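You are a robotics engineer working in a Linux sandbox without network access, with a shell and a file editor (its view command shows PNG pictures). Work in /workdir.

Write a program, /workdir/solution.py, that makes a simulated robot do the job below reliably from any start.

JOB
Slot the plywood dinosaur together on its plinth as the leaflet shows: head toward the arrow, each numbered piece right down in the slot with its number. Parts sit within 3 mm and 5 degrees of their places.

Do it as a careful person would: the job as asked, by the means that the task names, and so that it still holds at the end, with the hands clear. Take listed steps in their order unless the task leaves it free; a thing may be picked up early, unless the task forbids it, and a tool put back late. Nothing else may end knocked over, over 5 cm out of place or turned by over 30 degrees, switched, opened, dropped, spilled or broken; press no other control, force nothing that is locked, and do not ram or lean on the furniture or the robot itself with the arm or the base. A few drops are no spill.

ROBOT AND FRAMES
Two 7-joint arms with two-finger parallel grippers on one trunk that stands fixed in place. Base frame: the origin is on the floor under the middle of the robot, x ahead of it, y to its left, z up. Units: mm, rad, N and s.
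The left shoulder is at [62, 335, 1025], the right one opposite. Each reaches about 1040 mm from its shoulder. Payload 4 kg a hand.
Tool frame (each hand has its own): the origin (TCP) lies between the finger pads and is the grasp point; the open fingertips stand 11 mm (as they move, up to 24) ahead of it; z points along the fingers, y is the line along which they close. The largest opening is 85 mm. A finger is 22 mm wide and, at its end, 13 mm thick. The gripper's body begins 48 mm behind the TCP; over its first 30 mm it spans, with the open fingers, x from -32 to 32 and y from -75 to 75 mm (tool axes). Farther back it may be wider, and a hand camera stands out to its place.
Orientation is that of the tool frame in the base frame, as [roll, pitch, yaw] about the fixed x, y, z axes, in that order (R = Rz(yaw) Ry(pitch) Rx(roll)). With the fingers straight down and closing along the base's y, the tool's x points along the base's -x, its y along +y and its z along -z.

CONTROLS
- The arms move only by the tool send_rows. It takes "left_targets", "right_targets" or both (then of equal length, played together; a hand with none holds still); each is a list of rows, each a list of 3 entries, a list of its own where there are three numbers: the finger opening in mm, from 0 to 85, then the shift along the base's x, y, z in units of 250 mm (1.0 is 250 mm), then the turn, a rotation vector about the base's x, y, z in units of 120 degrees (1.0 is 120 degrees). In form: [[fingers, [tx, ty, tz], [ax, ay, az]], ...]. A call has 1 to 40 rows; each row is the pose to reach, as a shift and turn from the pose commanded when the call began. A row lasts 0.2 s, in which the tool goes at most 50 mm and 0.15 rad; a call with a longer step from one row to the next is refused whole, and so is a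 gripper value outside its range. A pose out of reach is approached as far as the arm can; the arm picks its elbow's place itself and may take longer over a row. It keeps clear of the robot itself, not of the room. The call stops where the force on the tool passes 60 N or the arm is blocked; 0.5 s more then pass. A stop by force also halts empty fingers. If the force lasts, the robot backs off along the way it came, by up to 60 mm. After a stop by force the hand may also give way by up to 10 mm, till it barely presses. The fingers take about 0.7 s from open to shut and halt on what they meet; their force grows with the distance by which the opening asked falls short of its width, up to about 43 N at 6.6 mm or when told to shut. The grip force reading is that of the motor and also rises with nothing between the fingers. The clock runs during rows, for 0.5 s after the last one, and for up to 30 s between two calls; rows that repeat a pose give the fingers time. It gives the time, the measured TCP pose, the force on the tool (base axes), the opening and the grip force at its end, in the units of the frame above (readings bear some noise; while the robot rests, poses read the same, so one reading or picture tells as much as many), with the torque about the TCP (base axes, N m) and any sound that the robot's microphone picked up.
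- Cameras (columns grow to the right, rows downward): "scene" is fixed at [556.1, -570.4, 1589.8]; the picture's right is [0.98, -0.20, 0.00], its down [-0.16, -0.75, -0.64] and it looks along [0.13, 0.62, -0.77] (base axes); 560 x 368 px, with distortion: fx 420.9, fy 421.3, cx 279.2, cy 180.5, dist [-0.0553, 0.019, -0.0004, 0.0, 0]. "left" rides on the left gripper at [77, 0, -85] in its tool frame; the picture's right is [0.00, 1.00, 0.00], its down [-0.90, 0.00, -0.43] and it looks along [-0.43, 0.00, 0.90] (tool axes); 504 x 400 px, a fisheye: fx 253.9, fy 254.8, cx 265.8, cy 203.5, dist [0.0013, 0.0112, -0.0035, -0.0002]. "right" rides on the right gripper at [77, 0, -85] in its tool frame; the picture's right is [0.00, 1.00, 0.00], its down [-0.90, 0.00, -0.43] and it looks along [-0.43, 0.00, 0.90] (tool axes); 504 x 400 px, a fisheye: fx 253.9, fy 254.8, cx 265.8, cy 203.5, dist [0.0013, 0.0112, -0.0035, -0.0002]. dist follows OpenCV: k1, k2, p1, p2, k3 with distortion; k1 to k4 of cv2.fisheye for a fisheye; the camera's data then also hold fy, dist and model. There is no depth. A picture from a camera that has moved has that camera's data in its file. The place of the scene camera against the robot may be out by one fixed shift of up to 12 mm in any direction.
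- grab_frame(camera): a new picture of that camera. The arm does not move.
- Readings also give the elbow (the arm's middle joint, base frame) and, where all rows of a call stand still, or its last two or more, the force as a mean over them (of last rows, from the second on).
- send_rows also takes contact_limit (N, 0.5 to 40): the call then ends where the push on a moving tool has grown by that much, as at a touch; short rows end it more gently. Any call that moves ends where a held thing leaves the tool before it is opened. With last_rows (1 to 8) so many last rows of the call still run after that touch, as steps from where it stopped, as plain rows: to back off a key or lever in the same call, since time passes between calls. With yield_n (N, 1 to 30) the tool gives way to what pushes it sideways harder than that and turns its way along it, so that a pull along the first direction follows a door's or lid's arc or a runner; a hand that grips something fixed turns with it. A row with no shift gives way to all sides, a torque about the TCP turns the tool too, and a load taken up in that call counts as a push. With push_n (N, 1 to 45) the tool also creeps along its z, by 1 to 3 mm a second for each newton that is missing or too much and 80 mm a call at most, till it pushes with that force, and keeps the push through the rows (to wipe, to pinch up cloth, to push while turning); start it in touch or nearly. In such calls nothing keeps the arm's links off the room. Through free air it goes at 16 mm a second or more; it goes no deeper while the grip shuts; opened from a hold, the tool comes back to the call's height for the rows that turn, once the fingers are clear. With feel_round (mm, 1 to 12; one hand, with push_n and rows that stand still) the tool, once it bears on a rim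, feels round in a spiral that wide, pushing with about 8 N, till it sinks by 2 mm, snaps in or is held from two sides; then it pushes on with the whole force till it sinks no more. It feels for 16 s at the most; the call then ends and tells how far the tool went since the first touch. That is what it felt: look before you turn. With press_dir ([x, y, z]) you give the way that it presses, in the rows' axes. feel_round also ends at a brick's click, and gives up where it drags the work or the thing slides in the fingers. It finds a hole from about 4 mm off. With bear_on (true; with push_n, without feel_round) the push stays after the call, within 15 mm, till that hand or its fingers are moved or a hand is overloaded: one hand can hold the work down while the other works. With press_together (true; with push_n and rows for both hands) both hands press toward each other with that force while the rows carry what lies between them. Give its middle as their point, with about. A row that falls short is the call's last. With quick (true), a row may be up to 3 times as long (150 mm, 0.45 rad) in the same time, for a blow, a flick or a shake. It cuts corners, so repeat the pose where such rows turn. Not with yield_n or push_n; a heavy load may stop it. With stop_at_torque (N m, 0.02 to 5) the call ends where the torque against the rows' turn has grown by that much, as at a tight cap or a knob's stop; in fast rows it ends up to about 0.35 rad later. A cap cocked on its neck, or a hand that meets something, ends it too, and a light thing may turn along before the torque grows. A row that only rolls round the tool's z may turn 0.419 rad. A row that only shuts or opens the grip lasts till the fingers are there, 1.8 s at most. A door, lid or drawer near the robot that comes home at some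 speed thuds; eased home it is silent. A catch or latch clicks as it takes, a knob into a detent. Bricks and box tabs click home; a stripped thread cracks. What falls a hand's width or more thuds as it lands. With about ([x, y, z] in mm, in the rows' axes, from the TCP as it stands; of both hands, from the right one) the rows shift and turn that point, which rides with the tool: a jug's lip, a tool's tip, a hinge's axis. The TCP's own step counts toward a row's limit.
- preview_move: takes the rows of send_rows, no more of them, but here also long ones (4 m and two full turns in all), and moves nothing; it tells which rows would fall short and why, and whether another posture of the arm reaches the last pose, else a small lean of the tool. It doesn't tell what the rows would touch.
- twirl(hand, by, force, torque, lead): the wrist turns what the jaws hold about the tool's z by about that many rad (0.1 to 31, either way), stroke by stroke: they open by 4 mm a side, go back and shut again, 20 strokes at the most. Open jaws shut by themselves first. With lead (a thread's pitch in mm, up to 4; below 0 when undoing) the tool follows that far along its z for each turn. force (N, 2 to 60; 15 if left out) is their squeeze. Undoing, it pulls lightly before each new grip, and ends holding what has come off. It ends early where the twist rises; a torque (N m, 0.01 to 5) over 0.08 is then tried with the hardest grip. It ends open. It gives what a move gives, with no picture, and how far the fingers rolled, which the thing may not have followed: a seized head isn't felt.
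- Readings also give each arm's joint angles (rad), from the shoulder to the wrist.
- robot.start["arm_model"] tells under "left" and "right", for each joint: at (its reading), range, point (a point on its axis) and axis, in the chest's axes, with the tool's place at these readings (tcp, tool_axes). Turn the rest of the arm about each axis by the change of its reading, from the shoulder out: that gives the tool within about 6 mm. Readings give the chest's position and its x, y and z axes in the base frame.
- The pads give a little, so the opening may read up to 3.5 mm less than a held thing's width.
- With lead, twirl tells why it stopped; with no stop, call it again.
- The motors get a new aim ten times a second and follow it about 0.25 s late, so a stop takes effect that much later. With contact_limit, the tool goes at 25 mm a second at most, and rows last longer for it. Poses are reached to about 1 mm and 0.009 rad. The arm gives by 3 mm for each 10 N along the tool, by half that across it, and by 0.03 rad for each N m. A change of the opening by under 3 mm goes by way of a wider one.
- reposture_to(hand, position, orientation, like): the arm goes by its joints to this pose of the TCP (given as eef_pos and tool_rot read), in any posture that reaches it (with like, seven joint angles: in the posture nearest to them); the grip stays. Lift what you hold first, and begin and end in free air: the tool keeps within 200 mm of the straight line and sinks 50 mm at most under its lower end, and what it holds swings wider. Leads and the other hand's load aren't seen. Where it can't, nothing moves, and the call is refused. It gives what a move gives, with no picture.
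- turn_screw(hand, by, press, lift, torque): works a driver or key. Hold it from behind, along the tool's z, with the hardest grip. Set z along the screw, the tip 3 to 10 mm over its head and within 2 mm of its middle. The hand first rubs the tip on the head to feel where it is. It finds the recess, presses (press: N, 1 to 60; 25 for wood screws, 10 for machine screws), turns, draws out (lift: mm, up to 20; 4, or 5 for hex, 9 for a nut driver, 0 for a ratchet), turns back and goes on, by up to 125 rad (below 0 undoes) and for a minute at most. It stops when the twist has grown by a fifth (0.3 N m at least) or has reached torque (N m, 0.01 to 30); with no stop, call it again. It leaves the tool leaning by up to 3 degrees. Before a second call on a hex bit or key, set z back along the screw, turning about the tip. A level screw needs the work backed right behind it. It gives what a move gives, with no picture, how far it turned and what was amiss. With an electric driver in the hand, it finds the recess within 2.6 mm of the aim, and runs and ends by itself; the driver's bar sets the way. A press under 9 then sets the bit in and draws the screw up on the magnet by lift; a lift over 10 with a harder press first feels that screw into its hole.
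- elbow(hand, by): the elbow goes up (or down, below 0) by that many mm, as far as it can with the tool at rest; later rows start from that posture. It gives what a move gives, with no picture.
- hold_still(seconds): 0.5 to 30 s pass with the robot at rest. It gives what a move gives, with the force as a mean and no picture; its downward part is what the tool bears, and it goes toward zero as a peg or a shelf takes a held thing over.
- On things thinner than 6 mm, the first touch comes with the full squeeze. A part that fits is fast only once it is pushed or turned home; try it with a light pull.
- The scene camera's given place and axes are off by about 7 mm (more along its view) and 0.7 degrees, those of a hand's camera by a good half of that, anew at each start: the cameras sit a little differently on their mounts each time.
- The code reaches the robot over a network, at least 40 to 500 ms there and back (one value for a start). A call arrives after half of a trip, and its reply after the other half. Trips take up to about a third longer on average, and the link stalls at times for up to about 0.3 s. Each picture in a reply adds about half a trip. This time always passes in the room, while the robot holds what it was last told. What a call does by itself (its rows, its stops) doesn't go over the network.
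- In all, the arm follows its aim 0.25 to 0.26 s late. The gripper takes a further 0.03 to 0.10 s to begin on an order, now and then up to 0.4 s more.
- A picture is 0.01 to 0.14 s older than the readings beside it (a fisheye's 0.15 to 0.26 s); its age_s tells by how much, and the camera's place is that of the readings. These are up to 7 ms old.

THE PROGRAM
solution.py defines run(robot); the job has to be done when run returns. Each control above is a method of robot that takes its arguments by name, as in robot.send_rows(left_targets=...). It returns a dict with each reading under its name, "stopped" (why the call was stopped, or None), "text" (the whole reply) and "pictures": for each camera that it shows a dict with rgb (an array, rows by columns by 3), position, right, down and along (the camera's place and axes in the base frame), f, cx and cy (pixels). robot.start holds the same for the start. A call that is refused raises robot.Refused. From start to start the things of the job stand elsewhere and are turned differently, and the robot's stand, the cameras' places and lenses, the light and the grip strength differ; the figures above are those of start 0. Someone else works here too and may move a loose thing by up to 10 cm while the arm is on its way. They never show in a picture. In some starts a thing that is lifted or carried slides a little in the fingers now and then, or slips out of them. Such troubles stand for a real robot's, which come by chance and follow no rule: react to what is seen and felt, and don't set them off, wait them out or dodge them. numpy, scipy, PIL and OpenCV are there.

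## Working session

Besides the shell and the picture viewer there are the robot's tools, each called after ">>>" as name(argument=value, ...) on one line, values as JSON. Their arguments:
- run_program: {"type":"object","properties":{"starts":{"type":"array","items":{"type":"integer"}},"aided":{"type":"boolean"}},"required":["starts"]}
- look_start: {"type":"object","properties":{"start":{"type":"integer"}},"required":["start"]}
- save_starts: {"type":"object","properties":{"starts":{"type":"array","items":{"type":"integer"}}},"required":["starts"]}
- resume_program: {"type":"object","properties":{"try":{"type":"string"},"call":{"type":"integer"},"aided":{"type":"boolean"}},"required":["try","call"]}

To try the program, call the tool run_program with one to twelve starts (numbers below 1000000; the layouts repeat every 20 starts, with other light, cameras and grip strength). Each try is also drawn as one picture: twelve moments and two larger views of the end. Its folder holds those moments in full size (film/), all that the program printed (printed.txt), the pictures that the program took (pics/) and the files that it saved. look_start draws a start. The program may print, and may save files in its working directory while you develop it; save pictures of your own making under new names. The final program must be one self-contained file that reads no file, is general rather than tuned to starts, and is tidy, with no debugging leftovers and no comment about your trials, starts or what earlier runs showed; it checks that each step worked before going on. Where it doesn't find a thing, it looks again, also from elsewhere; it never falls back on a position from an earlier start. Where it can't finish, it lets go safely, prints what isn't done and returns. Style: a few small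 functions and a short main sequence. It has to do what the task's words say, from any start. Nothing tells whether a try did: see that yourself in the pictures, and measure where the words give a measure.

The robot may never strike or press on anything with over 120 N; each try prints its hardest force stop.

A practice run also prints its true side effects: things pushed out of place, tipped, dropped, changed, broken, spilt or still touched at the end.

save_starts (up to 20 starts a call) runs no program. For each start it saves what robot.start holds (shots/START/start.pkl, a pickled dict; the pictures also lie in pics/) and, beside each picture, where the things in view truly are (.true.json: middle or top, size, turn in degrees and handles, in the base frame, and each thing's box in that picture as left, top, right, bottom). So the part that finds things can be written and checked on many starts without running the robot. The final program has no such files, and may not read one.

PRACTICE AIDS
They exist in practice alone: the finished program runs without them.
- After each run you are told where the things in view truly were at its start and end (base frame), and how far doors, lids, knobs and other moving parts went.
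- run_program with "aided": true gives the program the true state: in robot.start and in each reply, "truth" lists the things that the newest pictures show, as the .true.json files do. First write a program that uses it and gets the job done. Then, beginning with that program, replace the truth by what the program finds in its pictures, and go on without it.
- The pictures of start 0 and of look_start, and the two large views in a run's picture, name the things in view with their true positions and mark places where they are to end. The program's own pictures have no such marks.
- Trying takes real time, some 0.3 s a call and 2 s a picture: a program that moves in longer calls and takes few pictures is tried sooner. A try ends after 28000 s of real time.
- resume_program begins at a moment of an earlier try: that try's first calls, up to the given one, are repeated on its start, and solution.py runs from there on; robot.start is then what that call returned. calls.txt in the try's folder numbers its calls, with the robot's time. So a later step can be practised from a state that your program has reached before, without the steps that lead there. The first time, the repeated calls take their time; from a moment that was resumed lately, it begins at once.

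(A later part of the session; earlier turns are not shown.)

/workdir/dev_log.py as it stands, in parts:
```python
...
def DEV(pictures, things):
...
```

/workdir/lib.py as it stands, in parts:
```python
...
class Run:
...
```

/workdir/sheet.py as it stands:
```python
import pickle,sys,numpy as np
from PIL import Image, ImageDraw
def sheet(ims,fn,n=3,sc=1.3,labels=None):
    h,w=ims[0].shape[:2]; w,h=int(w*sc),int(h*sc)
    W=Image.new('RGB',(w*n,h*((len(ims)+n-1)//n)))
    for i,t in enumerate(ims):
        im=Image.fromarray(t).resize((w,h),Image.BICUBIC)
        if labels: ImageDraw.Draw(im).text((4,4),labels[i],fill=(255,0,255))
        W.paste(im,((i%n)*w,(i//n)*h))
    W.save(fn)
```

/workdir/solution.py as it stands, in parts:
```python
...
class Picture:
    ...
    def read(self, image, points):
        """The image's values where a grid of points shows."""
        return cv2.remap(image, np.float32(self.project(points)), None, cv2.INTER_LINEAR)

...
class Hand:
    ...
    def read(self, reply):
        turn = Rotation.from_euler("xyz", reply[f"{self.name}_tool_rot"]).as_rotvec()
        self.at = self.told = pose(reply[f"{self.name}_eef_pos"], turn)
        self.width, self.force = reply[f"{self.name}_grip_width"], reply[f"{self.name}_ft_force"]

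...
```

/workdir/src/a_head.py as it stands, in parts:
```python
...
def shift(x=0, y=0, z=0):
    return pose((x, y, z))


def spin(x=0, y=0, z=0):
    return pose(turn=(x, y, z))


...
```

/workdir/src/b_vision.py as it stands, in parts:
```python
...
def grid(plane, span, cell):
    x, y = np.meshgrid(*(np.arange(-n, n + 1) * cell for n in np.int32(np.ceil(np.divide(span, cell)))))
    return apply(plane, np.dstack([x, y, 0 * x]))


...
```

```bash
cd /workdir; cat src/f_job.py; cat dev_log.py; cat dev_drop.py; cat t3.py; cat lib.py
```

```text
# ---------------------------------------------------------------- one piece

CARRY = TABLE + 155
HOVER = 35


def grip_on(piece, tilt):
    """The tool's pose in the piece's frame; the spine is held from its tail's side."""
    side = spin(y=pi) if piece is SPINE else np.eye(4)
    return shift(*piece.tips) @ side @ spin(z=tilt) @ spin(x=pi / 2) @ shift(z=-24)


def over_top(piece):
    """The shift, in the piece's frame, that takes the fingertips from their place on it to well over its top."""
    return shift(y=piece.slab.high[1] - piece.tips[1] + 20)


def choose_grip(hand, model, piece, at):
    """The grip with the least tilt that keeps the piece in reach, both where it is and over its seat."""
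    places = [at @ over_top(piece), model.at @ piece.seat @ shift(y=piece.meets + HOVER)]
    grips = [grip_on(piece, tilt) for tilt in radians(np.arange(20, 46, 5))]
    return min(grips, key=lambda grip: hand.strain(*(place @ grip for place in places)))


def take(hand, piece, at, grip):
    """Comes in over the piece's top, shuts the fingers on its faces and lifts it a little."""
    opening = hand.opening
    hand.go(at @ grip, step=8, contact_limit=8, within=2)
    hand.grip(0)
    LOG("  picked", piece.name, hand.width, place_of(hand.at) - place_of(at @ grip), np.degrees(turn_of(inv(grip_on(piece, 0)) @ grip)))  # DEV
    if not 4 < hand.width < 8:
        hand.grip(opening)
        raise Trouble(f"the fingers missed the {piece.name}")
    hand.hold = inv(at) @ hand.at
    hand.go(shift(z=15) @ hand.told, step=8)


def watch(hand, model, piece):
    """Sets the idle hand so that its camera sees the piece's face as it goes in."""
    point, heading = apply(model.at @ piece.seat, (0, piece.meets + 28, 0)), heading_of(model.at)
    if piece is SPINE:
        goal, posture = view(point, 230, heading + pi / 2, radians(55), pi / 2), UPRIGHT
    else:
        goal, posture = view(point, 180, heading - radians(160), radians(60), -pi / 2), SIDELONG
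    hand.opening = 26.0
    if norm(turn_of(goal @ inv(hand.at))) > 0.2:
        hand.travel(goal @ shift(z=-80), posture)
    if distance(hand.at, goal) > 8:
        hand.go(goal)


def sight(hand, model, piece, expected, out_of_plane):
    """Fits the model, and a piece that may have slid in its own plane, to both hands' pictures.

    Gives the piece's pose, and its seat as its supports really stand.
    """
    own, side = hand.look(), hand.other.look()
    guesses = [at for _, at in best(search(side, piece.slab, expected, (35, 35), headings(-45, 45)), 3)]
    (unmoved, _), (moved, near) = (refine(side, piece.slab, poses, ((2, 2, 0), (0, 0, 0.02)), model.slabs())
                                   for poses in ([expected], guesses))
    near = near if moved > unmoved + 0.15 else expected
    LOG("   guess", unmoved, moved)  # DEV
    loose = [near @ shift(*piece.tips), Play((2, 3, 0.25), (out_of_plane, 0.004, 0.03)), inv(shift(*piece.tips))]
    own.eye.append(Play(0.6, 0.001))
    side.eye.append(Play(1.5, 0.003))
    base = [model.at, Play((4, 4, 0.5), (0.001, 0.001, 0.02))]
    things = model.things(base)
    *shares, share = fit([own, side], [*things, (piece.slab, loose)], (8, 5, 3, 2, 1.5))
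    DEV([own, side], [*things, (piece.slab, loose)])  # DEV
    LOG("  sight", np.array(shares), round(share, 2), "off", place_of(inv(expected) @ resolve(loose)), np.degrees(turn_of(inv(expected) @ resolve(loose))), "model", place_of(inv(model.at) @ resolve(base)))  # DEV
    if np.mean(shares) < 0.25 or share < 0.3:
        raise Trouble(f"the model or the {piece.name} isn't where it should be")
    model.at = resolve(base)
    supports = [] if piece in LEGS else LEGS if piece is SPINE else [SPINE]
    seats = [resolve(chain) @ inv(part.seat) @ piece.seat for part, (_, chain) in zip(model.built, things[1:]) if part in supports]
    return resolve(loose), between(seats[0], seats[-1], 0.5) if seats else model.at @ piece.seat


def carry(hand, seat):
    hand.go(hand.leaned(raised(hand.told @ inv(hand.hold), CARRY) @ hand.hold))
    hand.go(hand.leaned(raised(seat, CARRY) @ hand.hold))


def lower(hand, piece, seat):
    """Lowers the piece in short steps, keeping it in line, till the slots guide it; tells whether it went in."""
    for height in np.linspace(piece.meets + 3, piece.enters - 6, 3 if piece in LEGS else 6):
        for _ in range(6):
            if hand.move(seat @ shift(y=height) @ hand.hold) or hand.force[2] > 4:
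                LOG("   blocked", height, place_of(inv(seat) @ hand.at @ inv(hand.hold)), hand.force)  # DEV
                return False
            across, _, along = place_of(inv(seat) @ hand.at @ inv(hand.hold))
            LOG("   step", round(height, 1), place_of(inv(seat) @ hand.at @ inv(hand.hold)), hand.force)  # DEV
            if max(abs(across), abs(along)) < 0.8 or height < piece.enters - 5.5:
                break
    return True


def insert(hand, model, piece):
    """Lines the held piece up by sight, lowers it into its slot, lets it slide home and draws back; gives its seat.

    It is never pressed down: a push on the head or the tail would lever the spine out of the legs.
    """
    seat = model.at @ piece.seat
    for _ in range(8):
        for height in (HOVER, 4):
            hand.go(seat @ shift(y=piece.meets + height) @ hand.hold, step=15)
            if not hand.holds():
                raise Trouble(f"the {piece.name} slipped out of the fingers")
            held, seat = sight(hand, model, piece, hand.at @ inv(hand.hold), 0.004)
            hand.hold = inv(held) @ hand.at
        if lower(hand, piece, seat):
            hand.grip(9.5)
            hand.go(shift(z=8) @ hand.told @ inv(hand.hold) @ over_top(piece) @ hand.hold, step=12)
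            return seat
    raise Trouble(f"the {piece.name} didn't enter its slot")


def seated(at, seat):
    off = inv(seat) @ at
    return place_of(off)[1] < 2 and norm(place_of(off)) < 3 and norm(turn_of(off)) < radians(4)


# ---------------------------------------------------------------- the job

class Bench:
    """The two hands, the rack and the model."""

    def __init__(self, robot):
        self.left, self.right = Hand(robot, "left", 1), Hand(robot, "right", -1)
        self.left.other, self.right.other = self.right, self.left
        self.rack, self.model = Rack(), Model()

    def missing(self):
        return [piece for piece in KIT if piece not in self.model.built]

    def clear(self):
        for step in (self.left.rise, self.right.rise, self.right.park, self.left.park):
            step()


def set_up(bench):
    """Gets to know the cameras, puts the plinth in its working place and finds the pieces in the rack."""
    left, right, rack, model = bench.left, bench.right, bench.rack, bench.model
    right.park()
    rack.find(left)
    left.park()
    model.find(right, place_of(rack.at)[1] - 320)
    calibrate(right, model, radians(30))
    bring_plinth(right, model, rack)
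    right.park()
    calibrate(left, model, radians(-42))
    rack.survey(left, KIT)


def fetch(bench, hand, piece):
    """Takes the piece from its groove, or from wherever else it has got to; tells whether it was found."""
    left, rack, model = bench.left, bench.rack, bench.model
    at = rack.locate(left, piece)
    if at is None:
        rack.survey(left, bench.missing())
        at = rack.locate(left, piece)
    if at is None:
        LOST(left, bench.right, rack, piece)  # DEV
        return False
    if hand is left:
        watch(bench.right, model, piece)
    else:
        left.park()
    grip, hand.opening = choose_grip(hand, model, piece, at), 26.0
    hand.travel(at @ over_top(piece) @ grip)
    take(hand, piece, at, grip)
    return True


def build_in(bench, piece):
    """Fetches the piece, slots it in and checks its seat; one that is nowhere else may have dropped into its slot."""
    LOG(piece.name)  # DEV
    hand, model = bench.right if piece is SPINE else bench.left, bench.model
    seat = model.at @ piece.seat
    if hand.holds() or fetch(bench, hand, piece):
        carry(hand, seat)
        watch(hand.other, model, piece)
        seat = insert(hand, model, piece)
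    else:
        bench.clear()
        hand.opening = 9.5
        hand.travel(seat @ shift(y=15) @ over_top(piece) @ choose_grip(hand, model, piece, seat))
        watch(hand.other, model, piece)
    at, seat = sight(hand, model, piece, seat, 0.02)
    LOG("  check", place_of(inv(seat) @ at), np.degrees(turn_of(inv(seat) @ at)))  # DEV
    if not seated(at, seat):
        take(hand, piece, at, choose_grip(hand, model, piece, at))
        raise Trouble(f"the {piece.name} didn't go right down")
    model.built.append(piece)


def inspect(bench):
    """Looks at the finished model from three sides; a piece that isn't seen in its place counts as not done."""
    model, pictures = bench.model, []
    bench.clear()
    for hand, heading in [(bench.right, 100), (bench.right, 30), (bench.left, -42)]:
        hand.travel(view(apply(model.at, (0, 0, 60)), 240, radians(heading), radians(35)))
        pictures.append(hand.look())
        hand.park()
    things = model.things([model.at, Play((4, 4, 0.5), (0.001, 0.001, 0.02))])
    shares = fit(pictures, things)[1:]
    DEV(pictures, things)  # DEV
    LOG("inspect", shares)  # DEV
    model.built = [piece for piece, share in zip(model.built, shares) if share > 0.2]


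def insist(bench, step, *arguments):
    """Runs a step; after trouble the hands go clear, the model is found anew and the step starts again."""
    for attempt in range(6):
        try:
            if attempt:
                bench.clear()
            if attempt and step is not set_up:
                hand = bench.left if bench.right.holds() else bench.right
                bench.model.find(hand, place_of(bench.model.at)[1])
                hand.park()
            return step(bench, *arguments)
        except (Trouble, bench.left.robot.Refused) as trouble:
            LOG("TROUBLE", trouble)  # DEV
            print(f"Trouble: {trouble}.")
    raise Trouble("the same step went wrong six times")


def put_back(bench):
    """Sets a piece that is still in a hand back into its groove, and parks the hands."""
    for hand in (bench.left, bench.right):
        if hand.holds():
            spot = bench.rack.spots[bench.missing()[0]] @ hand.hold
            hand.travel(shift(z=40) @ spot)
            hand.move(spot, step=5, contact_limit=4)
            hand.grip(12)
    bench.clear()


def run(robot):
    bench = Bench(robot)
    try:
        insist(bench, set_up)
        for piece in KIT:
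            insist(bench, build_in, piece)
        insist(bench, inspect)
    except Trouble as trouble:
        print(f"Giving up: {trouble}.")
        with suppress(Trouble):
            insist(bench, put_back)
    missing = ", ".join(piece.name for piece in bench.missing())
    print(f"Not in place: {missing}." if missing else "The dinosaur is complete.")




import pickle
np.set_printoptions(suppress=True, linewidth=220, precision=2)
RB=[None]
def LOG(*a):
    with open('dev.txt','a') as f: print('%3d'%len(RB[0].log), *[round(float(x),2) if isinstance(x,(float,np.floating)) else x for x in a], file=f)
class Logged:
    def __init__(s, robot):
        s.r, s.log, s.start, s.Refused = robot, [], robot.start, robot.Refused
    def __getattr__(s, name):
        def call(**kw):
            try:
                o = getattr(s.r, name)(**kw)
            except s.Refused as e:
                s.log.append((name, kw, str(e))); LOG('   REFUSED', name, e); raise
            s.log.append((name, kw, o))
            for l in o['text'].split('\n'):
                if any(w in l for w in ('reach', 'sound', 'heard', 'thud', 'click')): LOG('   !', l[:200])
            if o['stopped']: LOG('   STOP', o['stopped'][:110])
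            return o
        return call
_run = run
def run(robot):
    RB[0] = robot = Logged(robot)
    try:
        _run(robot)
        robot.grab_frame(camera='scene')
    except Abort:
        print('ABORT')
    finally:
        pickle.dump((robot.start, robot.log), open('log.pkl', 'wb'))
class Abort(Exception): pass
def LOST(left, right, rack, piece):
    LOG('LOST', piece.name)
    RB[0].grab_frame(camera='scene')
    for dy in (0, -200): overview(left, place_of(rack.at)[1] + dy)
    raise Abort
def DEV(pictures, things):
    ims=[]
    slabs=[(s,resolve(c)) for s,c in things]
    for pic in pictures:
        im=cv2.resize(pic.data['rgb'],None,fx=2,fy=2,interpolation=cv2.INTER_CUBIC)
        for k,(s,at) in enumerate(slabs):
            p,pull,miss,w=pic.match(s,at,[*slabs[:k],*slabs[k+1:]],1.5)
            if not len(p): continue
            for q,m,ww in zip((pic.project(p)+.5)*2-.5,miss,w):
                cv2.circle(im,tuple(np.int32(q*4)),3,(0,255,0) if abs(m)<.8 and ww>.3 else (255,0,0),-1,cv2.LINE_AA,2)
        ims.append(im)
    cv2.imwrite(f'fit{len(RB[0].log):02d}.jpg',np.hstack(ims)[...,::-1],[cv2.IMWRITE_JPEG_QUALITY,88])
def _run(robot):
    bench = Bench(robot); left, right, rack, model = bench.left, bench.right, bench.rack, bench.model
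    rng = np.random.default_rng(int(abs(robot.start['left_eef_pos'][1]*10+robot.start['pictures']['scene']['rgb'].sum())))
    right.park(); rack.find(left); left.park()
    model.find(right, place_of(rack.at)[1] - 320); calibrate(right, model, radians(30)); right.park()
    calibrate(left, model, radians(-42)); rack.survey(left, KIT)
    LOG('LENS', left.lens.tolist(), right.lens.tolist(), rack.at.tolist(), model.at.tolist())
    c = place_of(rack.at)[1]; n = 0
    last = rng.integers(3, 13)
    for k, piece in enumerate(KIT[:last]):
        hand = right if piece is SPINE else left
        try:
            at = rack.locate(left, piece)
            if at is None: continue
            if hand is right: left.park()
            model.at = rack.at @ shift(-51, -286, 3) @ spin(z=radians(228))
            grip, hand.opening = choose_grip(hand, model, piece, at), 26.0
            hand.travel(at @ over_top(piece) @ grip); take(hand, piece, at, grip)
            if k >= last - 3:
                h = rng.uniform(0, 110); hand.go(shift(z=h) @ hand.told); LOG('DROP rack', piece.name, h)
            else:
                hand.go(hand.leaned(raised(hand.told @ inv(hand.hold), CARRY) @ hand.hold))
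                hand.go(hand.leaned(shift(rng.uniform(580, 720), c - rng.uniform(230, 330), CARRY) @ spin(z=radians(rng.uniform(-90, -40) if piece is not SPINE else -110)) @ spin(x=pi / 2) @ hand.hold))
                LOG('DROP table', piece.name)
            hand.grip(12); hand.rise()
            if hand is right: right.park()
        except Trouble as t:
            LOG('TROUBLE', t); hand.grip(26); bench.clear()
    LOG('SPOTS', {p.name: a.tolist() for p, a in rack.spots.items()})
    left.opening = 26.0
    left.travel(view((640, c + 120, 755), 240, 0, radians(30)))
    for y in (120, 0, -120, -260):
        for x in (610, 730):
            for heading in (-60, 0):
                left.go(left.leaned(view((x, c + y, 755), 240, radians(heading), radians(30)))); left.look()
from lib import *
import re,sys,time,json
NAMES={'fore leg piece':'fore legs','hind leg piece':'hind legs','dinosaur spine':'spine','horn piece':'horns','neck frill':'frill'}
def piece_of(n): return next((p for p in KIT if p.name.startswith(NAMES.get(n,n))),None)
def resting(slab, at):
    heights = apply(at, slab.outline @ np.eye(2, 3))[:, 2]
    return shift(z=3 - heights.min()) @ at if np.ptp(heights) < 100 else None
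def tumble(picture, slab, point, others):
    found, size = [(0, shift(*point) @ shift(*-slab.middle))], norm(slab.high - slab.middle) ** 0.5
    for count, spread, span, cell, keep in LEVELS:
        entries = []
        for _, at in found:
            plane = shift(*apply(at, slab.middle)[:2], TABLE + 8)
            poses = [resting(slab, spin(*spread * turn) @ spin(*turn_of(at)) @ shift(*-slab.middle)) for turn in Rotation.random(count, 0).as_rotvec()]
            entries += best(search(picture, slab, plane, (span, span), [p for p in poses if p is not None], cell * size, others), keep)
        found = entries
    return found
LEVELS=[(6000, 1, 65, 0.5, 8), (200, 0.1, 12, 0.25, 1)]
if __name__=='__main__':
  for name in sys.argv[1:]:
    R=Run(name); T=open(f'runs/{name}/dev.txt').read().split('\n')
    l=[t for t in T if 'LENS' in t][0]; lensL,lensR,rackat,modelat=[np.array(x) for x in eval('['+l.split('LENS')[1].strip().replace(']] [[',']],[[')+']')]
    l=[t for t in T if 'SPOTS' in t][0]; n0=int(l.split()[0]); spots={k:np.array(v) for k,v in eval(l.split('SPOTS')[1]).items()}
    dropped=[re.sub(r' [\d.]+$','',t.split('DROP')[1].strip().split(' ',1)[1]) for t in T if 'DROP' in t]
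    others=[(p.slab,spots[p.name]) for p in KIT if p.name in spots and p.name not in dropped]
    idx=[i for i in R.pics if i>=n0 and 'scene' not in R.L[i][2]['pictures']]
    truth={piece_of(t['name']).name:t for i in idx for t in R.L[i][2]['truth'] if piece_of(t['name'])}
    ims=[]
    for pn in dropped:
        if pn not in truth or truth[pn]['centre'][2]<700: continue
        p=next(p for p in KIT if p.name==pn); t=truth[pn]; c=np.array(t['centre'])
        P=[R.pic(i,lensL if 'left' in R.L[i][2]['pictures'] else lensR) for i in idx]
        P=sorted(P,key=lambda q:norm(q.project(c)-(266,170)))[:2]
        for pic in P:
            t0=time.time(); f=tumble(pic,p.slab,c+(35,-30,0),others); t1=time.time()-t0
            mid=shift(*p.slab.middle)
            res=[]
            for s,at in f:
                ch=[at@mid,Play(5,0.1),inv(mid)]; sh=fit([pic],[(p.slab,ch)],(6,4,3,2,1.5),others)[0]; res.append((sh,s,resolve(ch)))
            sh,s,at=best(res,1)[0]
            print(name,pn,'true',c,t['tilt'],'err',apply(at,p.slab.middle)-c,'tilt %.0f'%np.degrees(np.arccos(at[2,1])),'share %.2f score %.2f'%(sh,s),'t %.1f %.1f'%(t1,time.time()-t0),np.array([r[0] for r in res]))
            ims.append(overlay(pic,[(p.slab,at)],2))
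    sheet(ims,'v/a.png',4,0.47)
import glob
exec(''.join(open(f).read() for f in sorted(glob.glob('/workdir/src/*.py'))))
import pickle
from PIL import Image
from sheet import sheet
def overlay(pic,slabs,sc=3,crop=None,others=()):
    im=cv2.resize(pic.data['rgb'],None,fx=sc,fy=sc,interpolation=cv2.INTER_CUBIC); allp=[]
    for k,(s,at) in enumerate(slabs):
        p,pull,miss,w=pic.match(s,at,[*slabs[:k],*slabs[k+1:],*others],1.5)
        if not len(p): continue
        uv=(pic.project(p)+.5)*sc-.5; allp.append(uv)
        for q,m,ww in zip(uv,miss,w):
            cv2.circle(im,tuple(np.int32(q*4)),4,(0,255,0) if abs(m)<.8 and ww>.3 else (255,0,0),-1,cv2.LINE_AA,2)
    return im
np.set_printoptions(suppress=True,linewidth=200,precision=2)
class Run:
    def __init__(s,name):
        s.start,s.L=pickle.load(open(f'/workdir/runs/{name}/log.pkl','rb'))
        s.pics=[i for i,(n,kw,o) in enumerate(s.L) if n=='grab_frame']
    def hands(s,i):
        l,r=Hand(s,'left',1),Hand(s,'right',-1); l.other,r.other=r,l
        while i>=0 and not (isinstance(s.L[i][2],dict) and 'left_tool_rot' in s.L[i][2]): i-=1
        if i>=0: l.read(s.L[i][2]); r.read(s.L[i][2])
        return l,r
    def pic(s,i,lens):
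        l,r=s.hands(i); (k,d),=s.L[i][2]['pictures'].items()
        return Picture(d,lens,l.body()+r.body())
```

```bash
cd /workdir; cat src/*.py dev_log.py > solution.py; python -c "import ast;ast.parse(open('solution.py').read())"; cat lg.py; cat ik.py | head -60; ls runs | tail -5
```

```text
import sys,pickle,numpy as np
np.set_printoptions(suppress=True,linewidth=220,precision=1)
S,L=pickle.load(open('runs/'+sys.argv[1]+'/log.pkl','rb'))
a,b=int(sys.argv[2]),int(sys.argv[3])
for i,(n,kw,o) in list(enumerate(L))[a:b]:
    if isinstance(o,str): print(i,n,'REFUSED',o); continue
    h=kw.get('hand') or kw.get('camera') or ('left' if 'left_targets' in kw else 'right')
    if n=='grab_frame':
        t=[x for x in o.get('truth',[]) if 'plinth' in x['name']]
        print(i,n,h,[([x[k] for k in x if k in ('centre','center','middle','top','turn','yaw','pos','position')]) for x in t]); continue
    ex={k:v for k,v in kw.items() if k not in('left_targets','right_targets','hand','like','position','orientation')}
    print(i,n[:6],h[0],'t%.0f'%o['time_s'],len(kw.get(h+'_targets',[])),np.array(o[h+'_eef_pos']),'w',o[h+'_grip_width'],'F',np.array(o[h+'_ft_force']),ex,(o['stopped'] or '')[:50])
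from lib import *
from scipy.optimize import least_squares
AM=pickle.load(open('/workdir/shots/17/start.pkl','rb'))['arm_model']
def fk(h,q,all=False):
    m=AM[h]; T=shift(z=1025); P=[]
    for k in range(7):
        p=np.array(m['point'][k]); P.append(apply(T,p)); T=T@shift(*p)@spin(*unit(np.array(m['axis'][k]))*(q[k]-m['at'][k]))@shift(*-p)
    E=np.eye(4);E[:3,:3]=np.array(m['tool_axes']).T;E[:3,3]=m['tcp']
    return (T@E,P) if all else T@E
def ik(h,T,q0):
    lo,hi=np.array(AM[h]['range']).T
    def f(q):
        F=fk(h,q); return np.r_[place_of(F)-place_of(T),300*turn_of(F@inv(T)),0.3*(q-q0)]
    r=least_squares(f,np.clip(q0,lo+.01,hi-.01),bounds=(lo,hi)); return r.x,norm(r.fun[:6])
def show(tag,h,T,q0):
    q,e=ik(h,T,np.array(q0,float)); _,P=fk(h,q,True)
    print(f'{tag:22s}',h[0],'err %.1f'%e,q.round(2),'tcp',place_of(T).round(),'wrist',P[5].round(),'d',round(norm(P[5]-P[1])),'elbow',P[3].round()); return q
if __name__=='__main__':
  np.set_printoptions(suppress=True,linewidth=200)
  d=radians
  for c in (75,225):
    print('c',c)
    M=shift(620,c-281,758)@spin(z=d(228))
    QL=[0.1,0.8,-0.1,1.3,0,1.0,1.3]; QR=[0,0.8,0,1.3,0,1.0,-0.6]
    show('rackfind','left',aim((557,200,994),0,d(20)),[0,.5,0,1.5,0,1,-.3])
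    show('plinthfind','right',aim((557,-230,994),0,d(20)),QR)
    for y in (-110,0,110): show('survey','left',view((660,c+y,770),250,0,d(35),d(90)),QL)
    for x in (109,0,-109):
      show('watch','right',view(apply(M,(x,0,85)),180,d(68),d(60),d(-90)),[0.5,0.3,0,2.2,0,-0.5,0])
      show('insert','left',M@crosswise(x,130)@spin(z=d(20))@spin(x=pi/2),QL)
    show('watchspine','left',view(apply(M,(0,0,85)),230,d(-42),d(55),d(90)),[0,.3,0,2.2,0,-.5,1.5])
    show('watchspine0','left',view(apply(M,(0,0,85)),250,d(-42),d(50),0),[0,.3,0,2.2,0,-.5,0])
    show('spinepick','right',aim((643,c-14,791),d(90),d(35)),QR)
    show('spineup','right',aim((643,c-14,900),d(90),d(35)),QR)
    show('spineput','right',aim(apply(M,(14,0,130)),d(48),d(35)),QR)
    for h in (-120,-60,0,60,120,180): show('drag%d'%h,'right',aim((650,c-300,770),d(h)),QR)
017_start3
017_start4
017_start6
017_start7
017_start8
```

>>> run_program(starts=[121,124,141,144])

```text
start 121: the program ran to its end; ended at 1067 s after 572 calls; force stops 0; side effects: none; picture: runs/018_start121/film.png
truly, at the start (base frame, mm): model plinth middle [671.0, -275.0, 749.0], turned -45.0 degrees; fore leg piece middle [755.0, 79.0, 790.0], turned -90.0 degrees; hind leg piece middle [755.0, -33.0, 790.0], turned -90.0 degrees; dinosaur spine middle [643.0, 75.0, 772.0], turned -90.0 degrees; horn piece middle [699.0, 46.0, 779.0], turned -90.0 degrees; neck frill middle [755.0, 193.0, 780.0], turned -90.0 degrees; shoulder rib middle [587.0, -41.0, 776.0], turned -90.0 degrees; chest rib middle [699.0, 197.0, 781.0], turned -90.0 degrees; belly rib middle [699.0, -39.0, 785.0], turned -90.0 degrees; flank rib middle [587.0, 197.0, 778.0], turned -90.0 degrees; loin rib middle [587.0, 105.0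, 773.0], turned -90.0 degrees; large tail bone middle [699.0, 107.0, 769.0], turned -90.0 degrees; small tail bone middle [587.0, 33.0, 767.0], turned -90.0 degrees; planet gear middle [596.0, -530.0, 747.0], turned -90.0 degrees; green plug middle [562.0, 366.0, 746.0], turned 180.0 degrees; planet gear middle [681.0, -535.0, 747.0], turned -83.0 degrees
truly, at the end (base frame, mm): model plinth middle [621.0, -208.0, 749.0], turned -131.0 degrees; fore leg piece middle [662.0, -161.0, 789.0], turned -41.0 degrees; hind leg piece middle [580.0, -256.0, 789.0], turned -41.0 degrees; dinosaur spine middle [620.0, -209.0, 824.0], turned -131.0 degrees; horn piece middle [693.0, -126.0, 846.0], turned -41.0 degrees; neck frill middle [678.0, -143.0, 842.0], turned -40.0 degrees; shoulder rib middle [649.0, -177.0, 830.0], turned -41.0 degrees; chest rib middle [635.0, -192.0, 828.0], turned -42.0 degrees; belly rib middle [621.0, -208.0, 826.0], turned -41.0 degrees; flank rib middle [607.0, -224.0, 831.0], turned -42.0 degrees; loin rib middle [593.0, -240.0, 833.0], turned -41.0 degrees; large tail bone middle [564.0, -274.0, 826.0], turned -41.0 degrees; small tail bone middle [549.0, -290.0, 821.0], turned -40.0 degrees; green plug middle [562.0, 366.0, 746.0], turned 180.0 degrees; blue plug middle [605.0, 388.0, 746.0], turned 180.0 degrees; red plug middle [648.0, 402.0, 746.0], turned 180.0 degrees
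The dinosaur is complete.

start 124: the program ran to its end; ended at 809 s after 496 calls; force stops 0; side effects: none; picture: runs/018_start124/film.png
truly, at the start (base frame, mm): model plinth middle [733.0, -311.0, 749.0], turned -168.0 degrees; fore leg piece middle [755.0, 79.0, 790.0], turned -90.0 degrees; hind leg piece middle [755.0, -33.0, 790.0], turned -90.0 degrees; dinosaur spine middle [643.0, 75.0, 772.0], turned -90.0 degrees; horn piece middle [699.0, 46.0, 779.0], turned -90.0 degrees; neck frill middle [755.0, 193.0, 780.0], turned -90.0 degrees; shoulder rib middle [587.0, -41.0, 776.0], turned -90.0 degrees; chest rib middle [699.0, 197.0, 781.0], turned -90.0 degrees; belly rib middle [699.0, -39.0, 785.0], turned -90.0 degrees; flank rib middle [587.0, 197.0, 778.0], turned -90.0 degrees; loin rib middle [587.0, 105.0, 773.0], turned -90.0 degrees; large tail bone middle [699.0, 107.0, 769.0], turned -90.0 degrees; small tail bone middle [587.0, 33.0, 767.0], turned -90.0 degrees; green plug middle [562.0, 366.0, 746.0], turned 180.0 degrees; blue plug middle [605.0, 388.0, 746.0], turned 180.0 degrees; yellow plug middle [691.0, 356.0, 746.0], turned 180.0 degrees
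truly, at the end (base frame, mm): model plinth middle [620.0, -205.0, 749.0], turned -134.0 degrees; fore leg piece middle [664.0, -159.0, 789.0], turned -44.0 degrees; hind leg piece middle [577.0, -250.0, 789.0], turned -44.0 degrees; dinosaur spine middle [620.0, -206.0, 824.0], turned -134.0 degrees; horn piece middle [696.0, -126.0, 846.0], turned -44.0 degrees; neck frill middle [681.0, -142.0, 842.0], turned -43.0 degrees; shoulder rib middle [650.0, -175.0, 830.0], turned -44.0 degrees; chest rib middle [635.0, -190.0, 828.0], turned -44.0 degrees; belly rib middle [620.0, -205.0, 826.0], turned -44.0 degrees; flank rib middle [606.0, -220.0, 831.0], turned -44.0 degrees; loin rib middle [591.0, -235.0, 833.0], turned -43.0 degrees; large tail bone middle [560.0, -268.0, 826.0], turned -44.0 degrees; small tail bone middle [545.0, -284.0, 821.0], turned -44.0 degrees; green plug middle [562.0, 366.0, 746.0], turned 180.0 degrees; blue plug middle [605.0, 388.0, 746.0], turned 180.0 degrees; red plug middle [648.0, 402.0, 746.0], turned 180.0 degrees
The dinosaur is complete.

start 141: the program ran to its end; ended at 943 s after 517 calls; force stops 0; side effects: none; picture: runs/018_start141/film.png
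truly, at the start (base frame, mm): model plinth middle [671.0, -275.0, 749.0], turned -45.0 degrees; fore leg piece middle [755.0, 79.0, 790.0], turned -90.0 degrees; hind leg piece middle [755.0, -33.0, 790.0], turned -90.0 degrees; dinosaur spine middle [643.0, 75.0, 772.0], turned -90.0 degrees; horn piece middle [699.0, 46.0, 779.0], turned -90.0 degrees; neck frill middle [755.0, 193.0, 780.0], turned -90.0 degrees; shoulder rib middle [587.0, -41.0, 776.0], turned -90.0 degrees; chest rib middle [699.0, 197.0, 781.0], turned -90.0 degrees; belly rib middle [699.0, -39.0, 785.0], turned -90.0 degrees; flank rib middle [587.0, 197.0, 778.0], turned -90.0 degrees; loin rib middle [587.0, 105.0, 773.0], turned -90.0 degrees; large tail bone middle [699.0, 107.0, 769.0], turned -90.0 degrees; small tail bone middle [587.0, 33.0, 767.0], turned -90.0 degrees; green plug middle [562.0, 366.0, 746.0], turned 180.0 degrees; blue plug middle [605.0, 388.0, 746.0], turned 180.0 degrees; yellow plug middle [691.0, 356.0, 746.0], turned 180.0 degrees
truly, at the end (base frame, mm): model plinth middle [622.0, -211.0, 749.0], turned -127.0 degrees; fore leg piece middle [661.0, -161.0, 789.0], turned -37.0 degrees; hind leg piece middle [584.0, -261.0, 789.0], turned -37.0 degrees; dinosaur spine middle [622.0, -212.0, 824.0], turned -128.0 degrees; horn piece middle [689.0, -125.0, 846.0], turned -39.0 degrees; neck frill middle [675.0, -142.0, 842.0], turned -37.0 degrees; shoulder rib middle [648.0, -178.0, 830.0], turned -38.0 degrees; chest rib middle [635.0, -195.0, 828.0], turned -38.0 degrees; belly rib middle [622.0, -211.0, 826.0], turned -38.0 degrees; flank rib middle [610.0, -228.0, 831.0], turned -38.0 degrees; loin rib middle [597.0, -245.0, 833.0], turned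 -38.0 degrees; large tail bone middle [569.0, -280.0, 826.0], turned -38.0 degrees; small tail bone middle [556.0, -298.0, 821.0], turned -37.0 degrees; green plug middle [562.0, 366.0, 746.0], turned 180.0 degrees; blue plug middle [605.0, 388.0, 746.0], turned 180.0 degrees; red plug middle [648.0, 402.0, 746.0], turned 180.0 degrees
The dinosaur is complete.

start 144: the program ran to its end; ended at 1074 s after 568 calls; force stops 0; side effects: none; picture: runs/018_start144/film.png
truly, at the start (base frame, mm): model plinth middle [733.0, -311.0, 749.0], turned -168.0 degrees; fore leg piece middle [755.0, 79.0, 790.0], turned -90.0 degrees; hind leg piece middle [755.0, -33.0, 790.0], turned -90.0 degrees; dinosaur spine middle [643.0, 75.0, 772.0], turned -90.0 degrees; horn piece middle [699.0, 46.0, 779.0], turned -90.0 degrees; neck frill middle [755.0, 193.0, 780.0], turned -90.0 degrees; shoulder rib middle [587.0, -41.0, 776.0], turned -90.0 degrees; chest rib middle [699.0, 197.0, 781.0], turned -90.0 degrees; belly rib middle [699.0, -39.0, 785.0], turned -90.0 degrees; flank rib middle [587.0, 197.0, 778.0], turned -90.0 degrees; loin rib middle [587.0, 105.0, 773.0], turned -90.0 degrees; large tail bone middle [699.0, 107.0, 769.0], turned -90.0 degrees; small tail bone middle [587.0, 33.0, 767.0], turned -90.0 degrees; green plug middle [562.0, 366.0, 746.0], turned 180.0 degrees; planet gear middle [596.0, -530.0, 747.0], turned -90.0 degrees
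truly, at the end (base frame, mm): model plinth middle [629.0, -207.0, 749.0], turned -134.0 degrees; fore leg piece middle [673.0, -161.0, 789.0], turned -44.0 degrees; hind leg piece middle [586.0, -253.0, 789.0], turned -44.0 degrees; dinosaur spine middle [629.0, -208.0, 824.0], turned -134.0 degrees; horn piece middle [705.0, -128.0, 846.0], turned -44.0 degrees; neck frill middle [689.0, -144.0, 842.0], turned -42.0 degrees; shoulder rib middle [658.0, -177.0, 830.0], turned -44.0 degrees; chest rib middle [644.0, -192.0, 828.0], turned -44.0 degrees; belly rib middle [629.0, -207.0, 826.0], turned -44.0 degrees; flank rib middle [615.0, -222.0, 831.0], turned -44.0 degrees; loin rib middle [601.0, -238.0, 833.0], turned -44.0 degrees; large tail bone middle [569.0, -270.0, 826.0], turned -44.0 degrees; small tail bone middle [554.0, -286.0, 821.0], turned -44.0 degrees; planet gear middle [596.0, -530.0, 747.0], turned -90.0 degrees; planet gear middle [681.0, -535.0, 747.0], turned -83.0 degrees; ring gear middle [611.0, -650.0, 747.0], turned -90.0 degrees
The dinosaur is complete.
```

```bash
cd /workdir; cp -r src old/src_v5; for s in 121 124 141 144; do echo == $s; grep -E "TROUBLE|STOP|blocked|REFUSED|inspect|  !" runs/018_start$s/dev.txt | cut -c1-200; done; grep -h "guess" runs/018*/dev.txt | awk '{ if ($4>$3+0.15) print}' | head -20; grep -h survey runs/018*/dev.txt | awk '{for(i=1;i<=NF;i++) if ($i ~ /^0\.[0-9]+$/){print $i;break}}' | sort -n | head -5
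```

```text
== 121
 33    STOP stopped in row 6 (right hand): the force on the tool changed by as much as was asked; the commanded pose now l
 36    STOP stopped in row 3 (right hand): the held thing left the tool; the commanded pose is now the measured one
 55    STOP stopped in row 6 (right hand): the force on the tool changed by as much as was asked; the commanded pose now l
 77    STOP stopped in row 6 (right hand): the force on the tool changed by as much as was asked; the commanded pose now l
 88    STOP stopped in row 6 (right hand): the force on the tool changed by as much as was asked; the commanded pose now l
 99    STOP stopped in row 6 (right hand): the force on the tool changed by as much as was asked; the commanded pose now l
102    STOP stopped in row 3 (right hand): the held thing left the tool; the commanded pose is now the measured one
111    STOP stopped in row 6 (right hand): the force on the tool changed by as much as was asked; the commanded pose now l
122    STOP stopped in row 6 (right hand): the force on the tool changed by as much as was asked; the commanded pose now l
144    STOP stopped in row 6 (right hand): the force on the tool changed by as much as was asked; the commanded pose now l
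571 inspect [0.58 0.54 0.34 0.53 0.56 0.57 0.43 0.38 0.49 0.44 0.64 0.61]
== 124
 33    STOP stopped in row 6 (right hand): the force on the tool changed by as much as was asked; the commanded pose now l
 55    STOP stopped in row 6 (right hand): the force on the tool changed by as much as was asked; the commanded pose now l
 77    STOP stopped in row 6 (right hand): the force on the tool changed by as much as was asked; the commanded pose now l
495 inspect [0.53 0.48 0.4  0.42 0.45 0.49 0.43 0.41 0.44 0.38 0.64 0.59]
== 141
 33    STOP stopped in row 6 (right hand): the force on the tool changed by as much as was asked; the commanded pose now l
 36    STOP stopped in row 3 (right hand): the held thing left the tool; the commanded pose is now the measured one
 55    STOP stopped in row 6 (right hand): the force on the tool changed by as much as was asked; the commanded pose now l
 77    STOP stopped in row 6 (right hand): the force on the tool changed by as much as was asked; the commanded pose now l
 88    STOP stopped in row 6 (right hand): the force on the tool changed by as much as was asked; the commanded pose now l
516 inspect [0.54 0.57 0.39 0.64 0.61 0.49 0.45 0.37 0.49 0.49 0.62 0.51]
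== 144
 33    STOP stopped in row 6 (right hand): the force on the tool changed by as much as was asked; the commanded pose now l
 55    STOP stopped in row 6 (right hand): the force on the tool changed by as much as was asked; the commanded pose now l
 77    STOP stopped in row 6 (right hand): the force on the tool changed by as much as was asked; the commanded pose now l
 99    STOP stopped in row 6 (right hand): the force on the tool changed by as much as was asked; the commanded pose now l
218    REFUSED reposture_to it found no way there; nothing moved
567 inspect [0.49 0.4  0.39 0.35 0.41 0.46 0.34 0.3  0.39 0.33 0.44 0.47]
0.4
0.43
0.45
0.47
0.5
```

View /workdir/runs/018_start121/film.png

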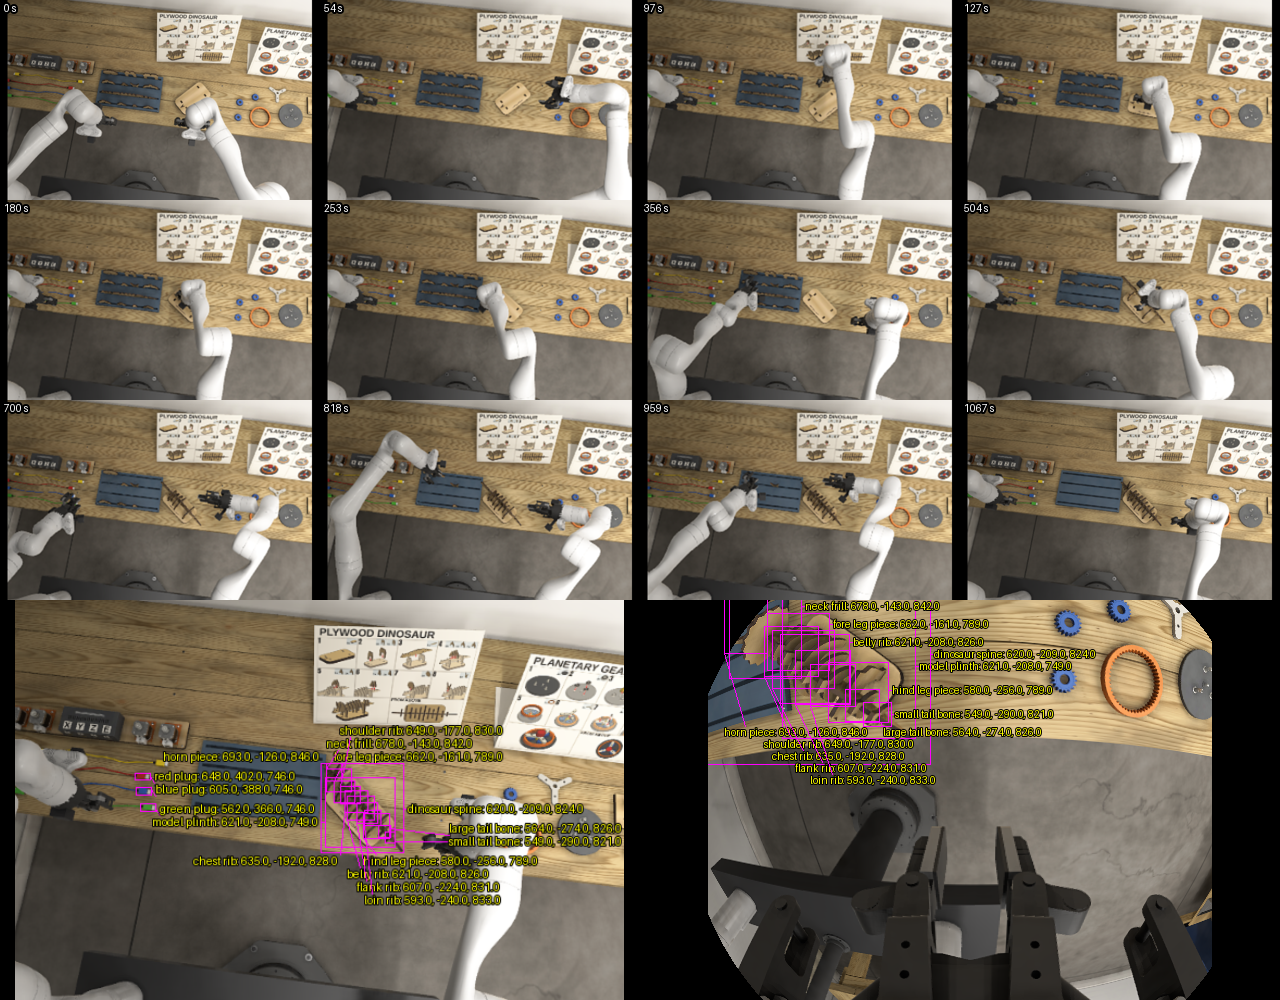

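```bash
cd /workdir; cat > build.sh <<'EOF'
#!/bin/bash
# build.sh final | dev [extra files]
if [ "$1" = final ]; then cat src/*.py | grep -v '# DEV$' | python -c "import sys;print(sys.stdin.read().rstrip())" > solution.py
else shift; cat src/*.py dev_log.py "$@" > solution.py; fi
python -m pyflakes solution.py 2>/dev/null; python -c "import ast;ast.parse(open('solution.py').read())"; wc -l solution.py
EOF
chmod +x build.sh; ./build.sh final; cp solution.py old/final_v5.py; ls v | head -80; ls pics start0 start0/pics
```

```text
906 solution.py
a.png
a0.png
a1.png
b.png
c.png
d.png
h.png
s0.png
scenes0.png
scenes10.png
pics:

start0:
pics

start0/pics:
000_left.json
000_left.png
000_right.json
000_right.png
000_scene.json
000_scene.png
```

```bash
cd /workdir; cat > t6.py <<'EOF'
from lib import *
R=Run('018_start121')
# rectified leaflet from the calibration / overview pictures of the right hand
ims=[]
for i in R.pics[:12]:
    d=list(R.L[i][2]['pictures'].values())[0]
    pic=R.pic(i,np.eye(4))
    pts=grid(shift(970,-330,741)@spin(z=-pi/2)@spin(x=pi),(230,150),0.5)
    ims.append(pic.read(d['rgb'],pts))
sheet(ims[1:7],'v/a.png',2,0.8)
EOF
python t6.py
```

```text
(no output)
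```

View /workdir/v/a.png

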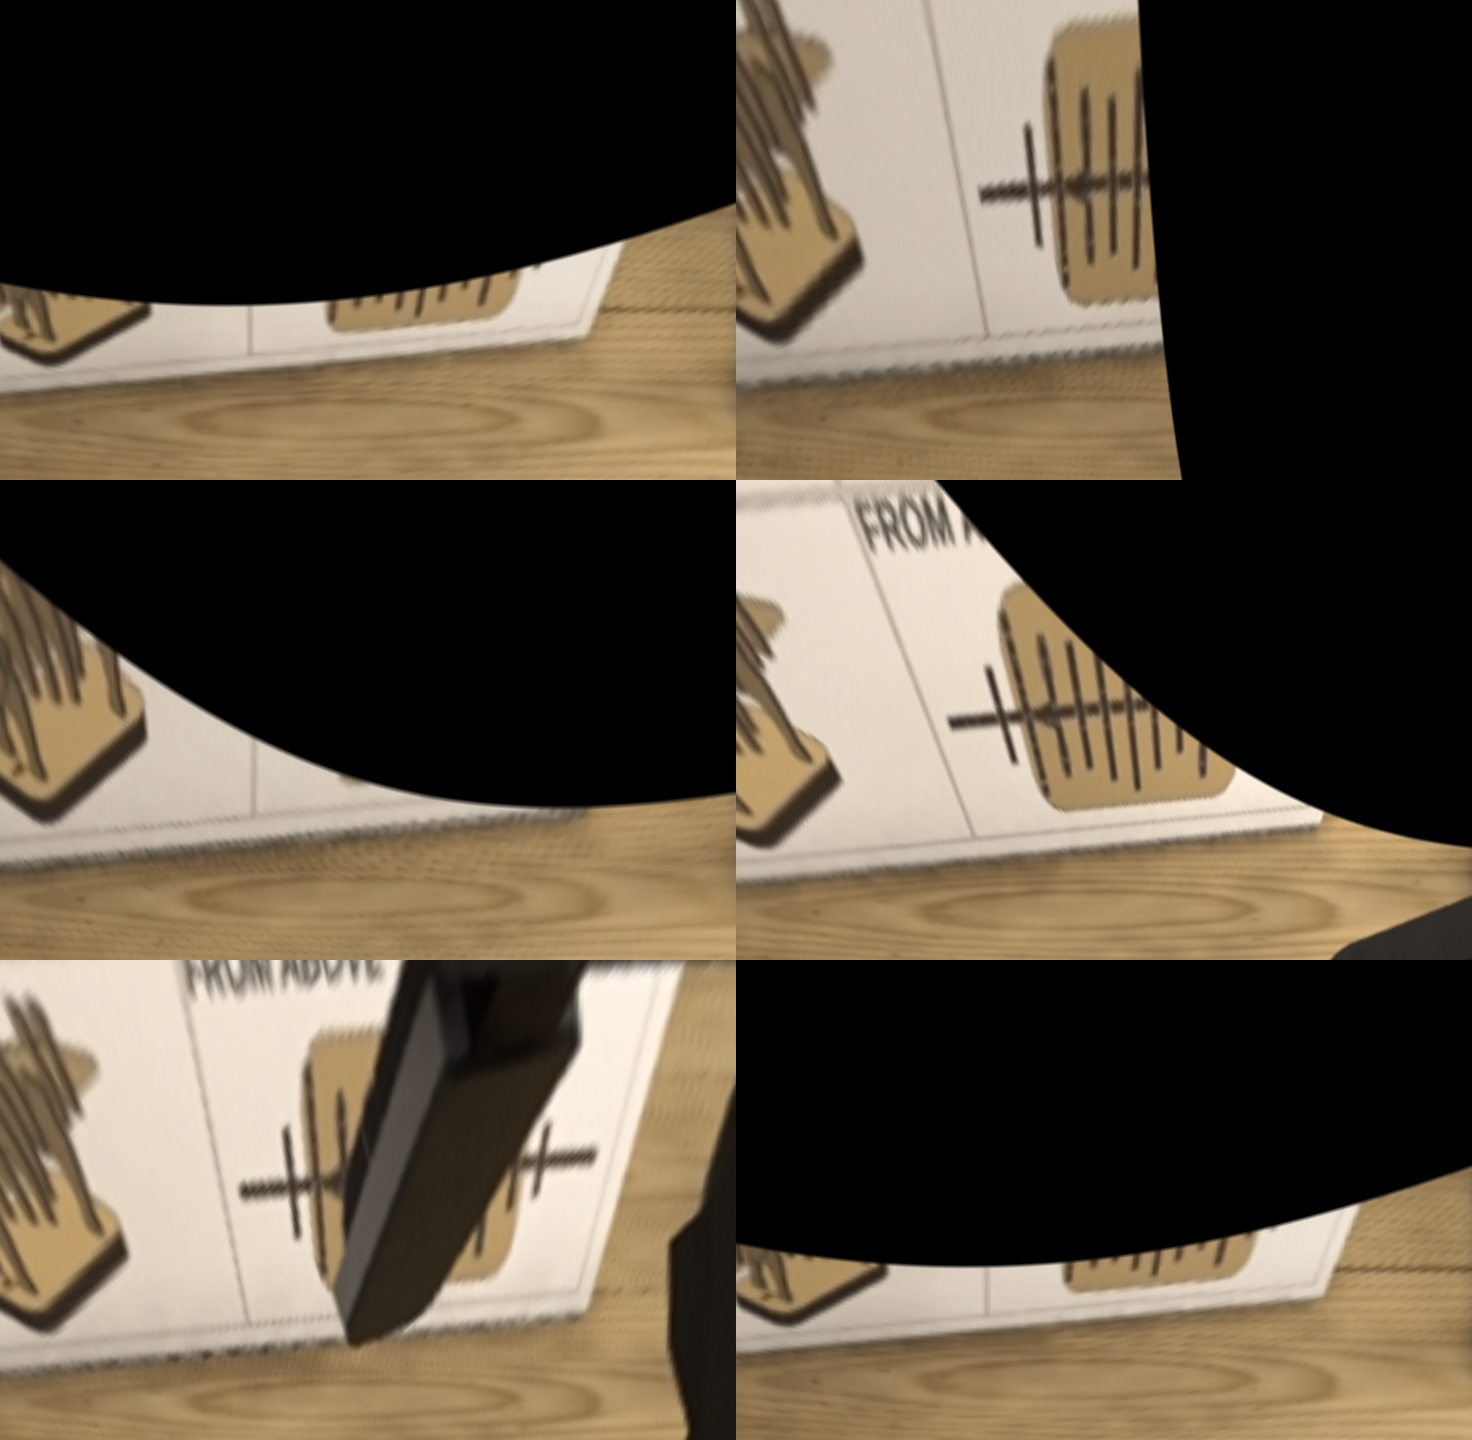

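```bash
cd /workdir; ls runs | head -20; ls runs/001*/pics | head -40; python - <<'EOF'
from PIL import Image
im=Image.open('runs/018_start121/film/'+sorted(__import__('os').listdir('runs/018_start121/film'))[0]); print(im.size)
w,h=im.size
im.crop((int(w*.49),int(h*.04),int(w*.8),int(h*.34))).resize((1400,890),Image.LANCZOS).save('v/a.png')
EOF
```

```text
002_start17
003_start17
004_start17
005_start17
006_start17
007_start17
008_start17
009_start17
010_start0
010_start1
010_start2
010_start4
010_start8
010_start9
011_start17
012_start0
012_start1
012_start2
012_start8
013_start10
(640, 400)ls: cannot access 'runs/001*/pics': No such file or directory
```

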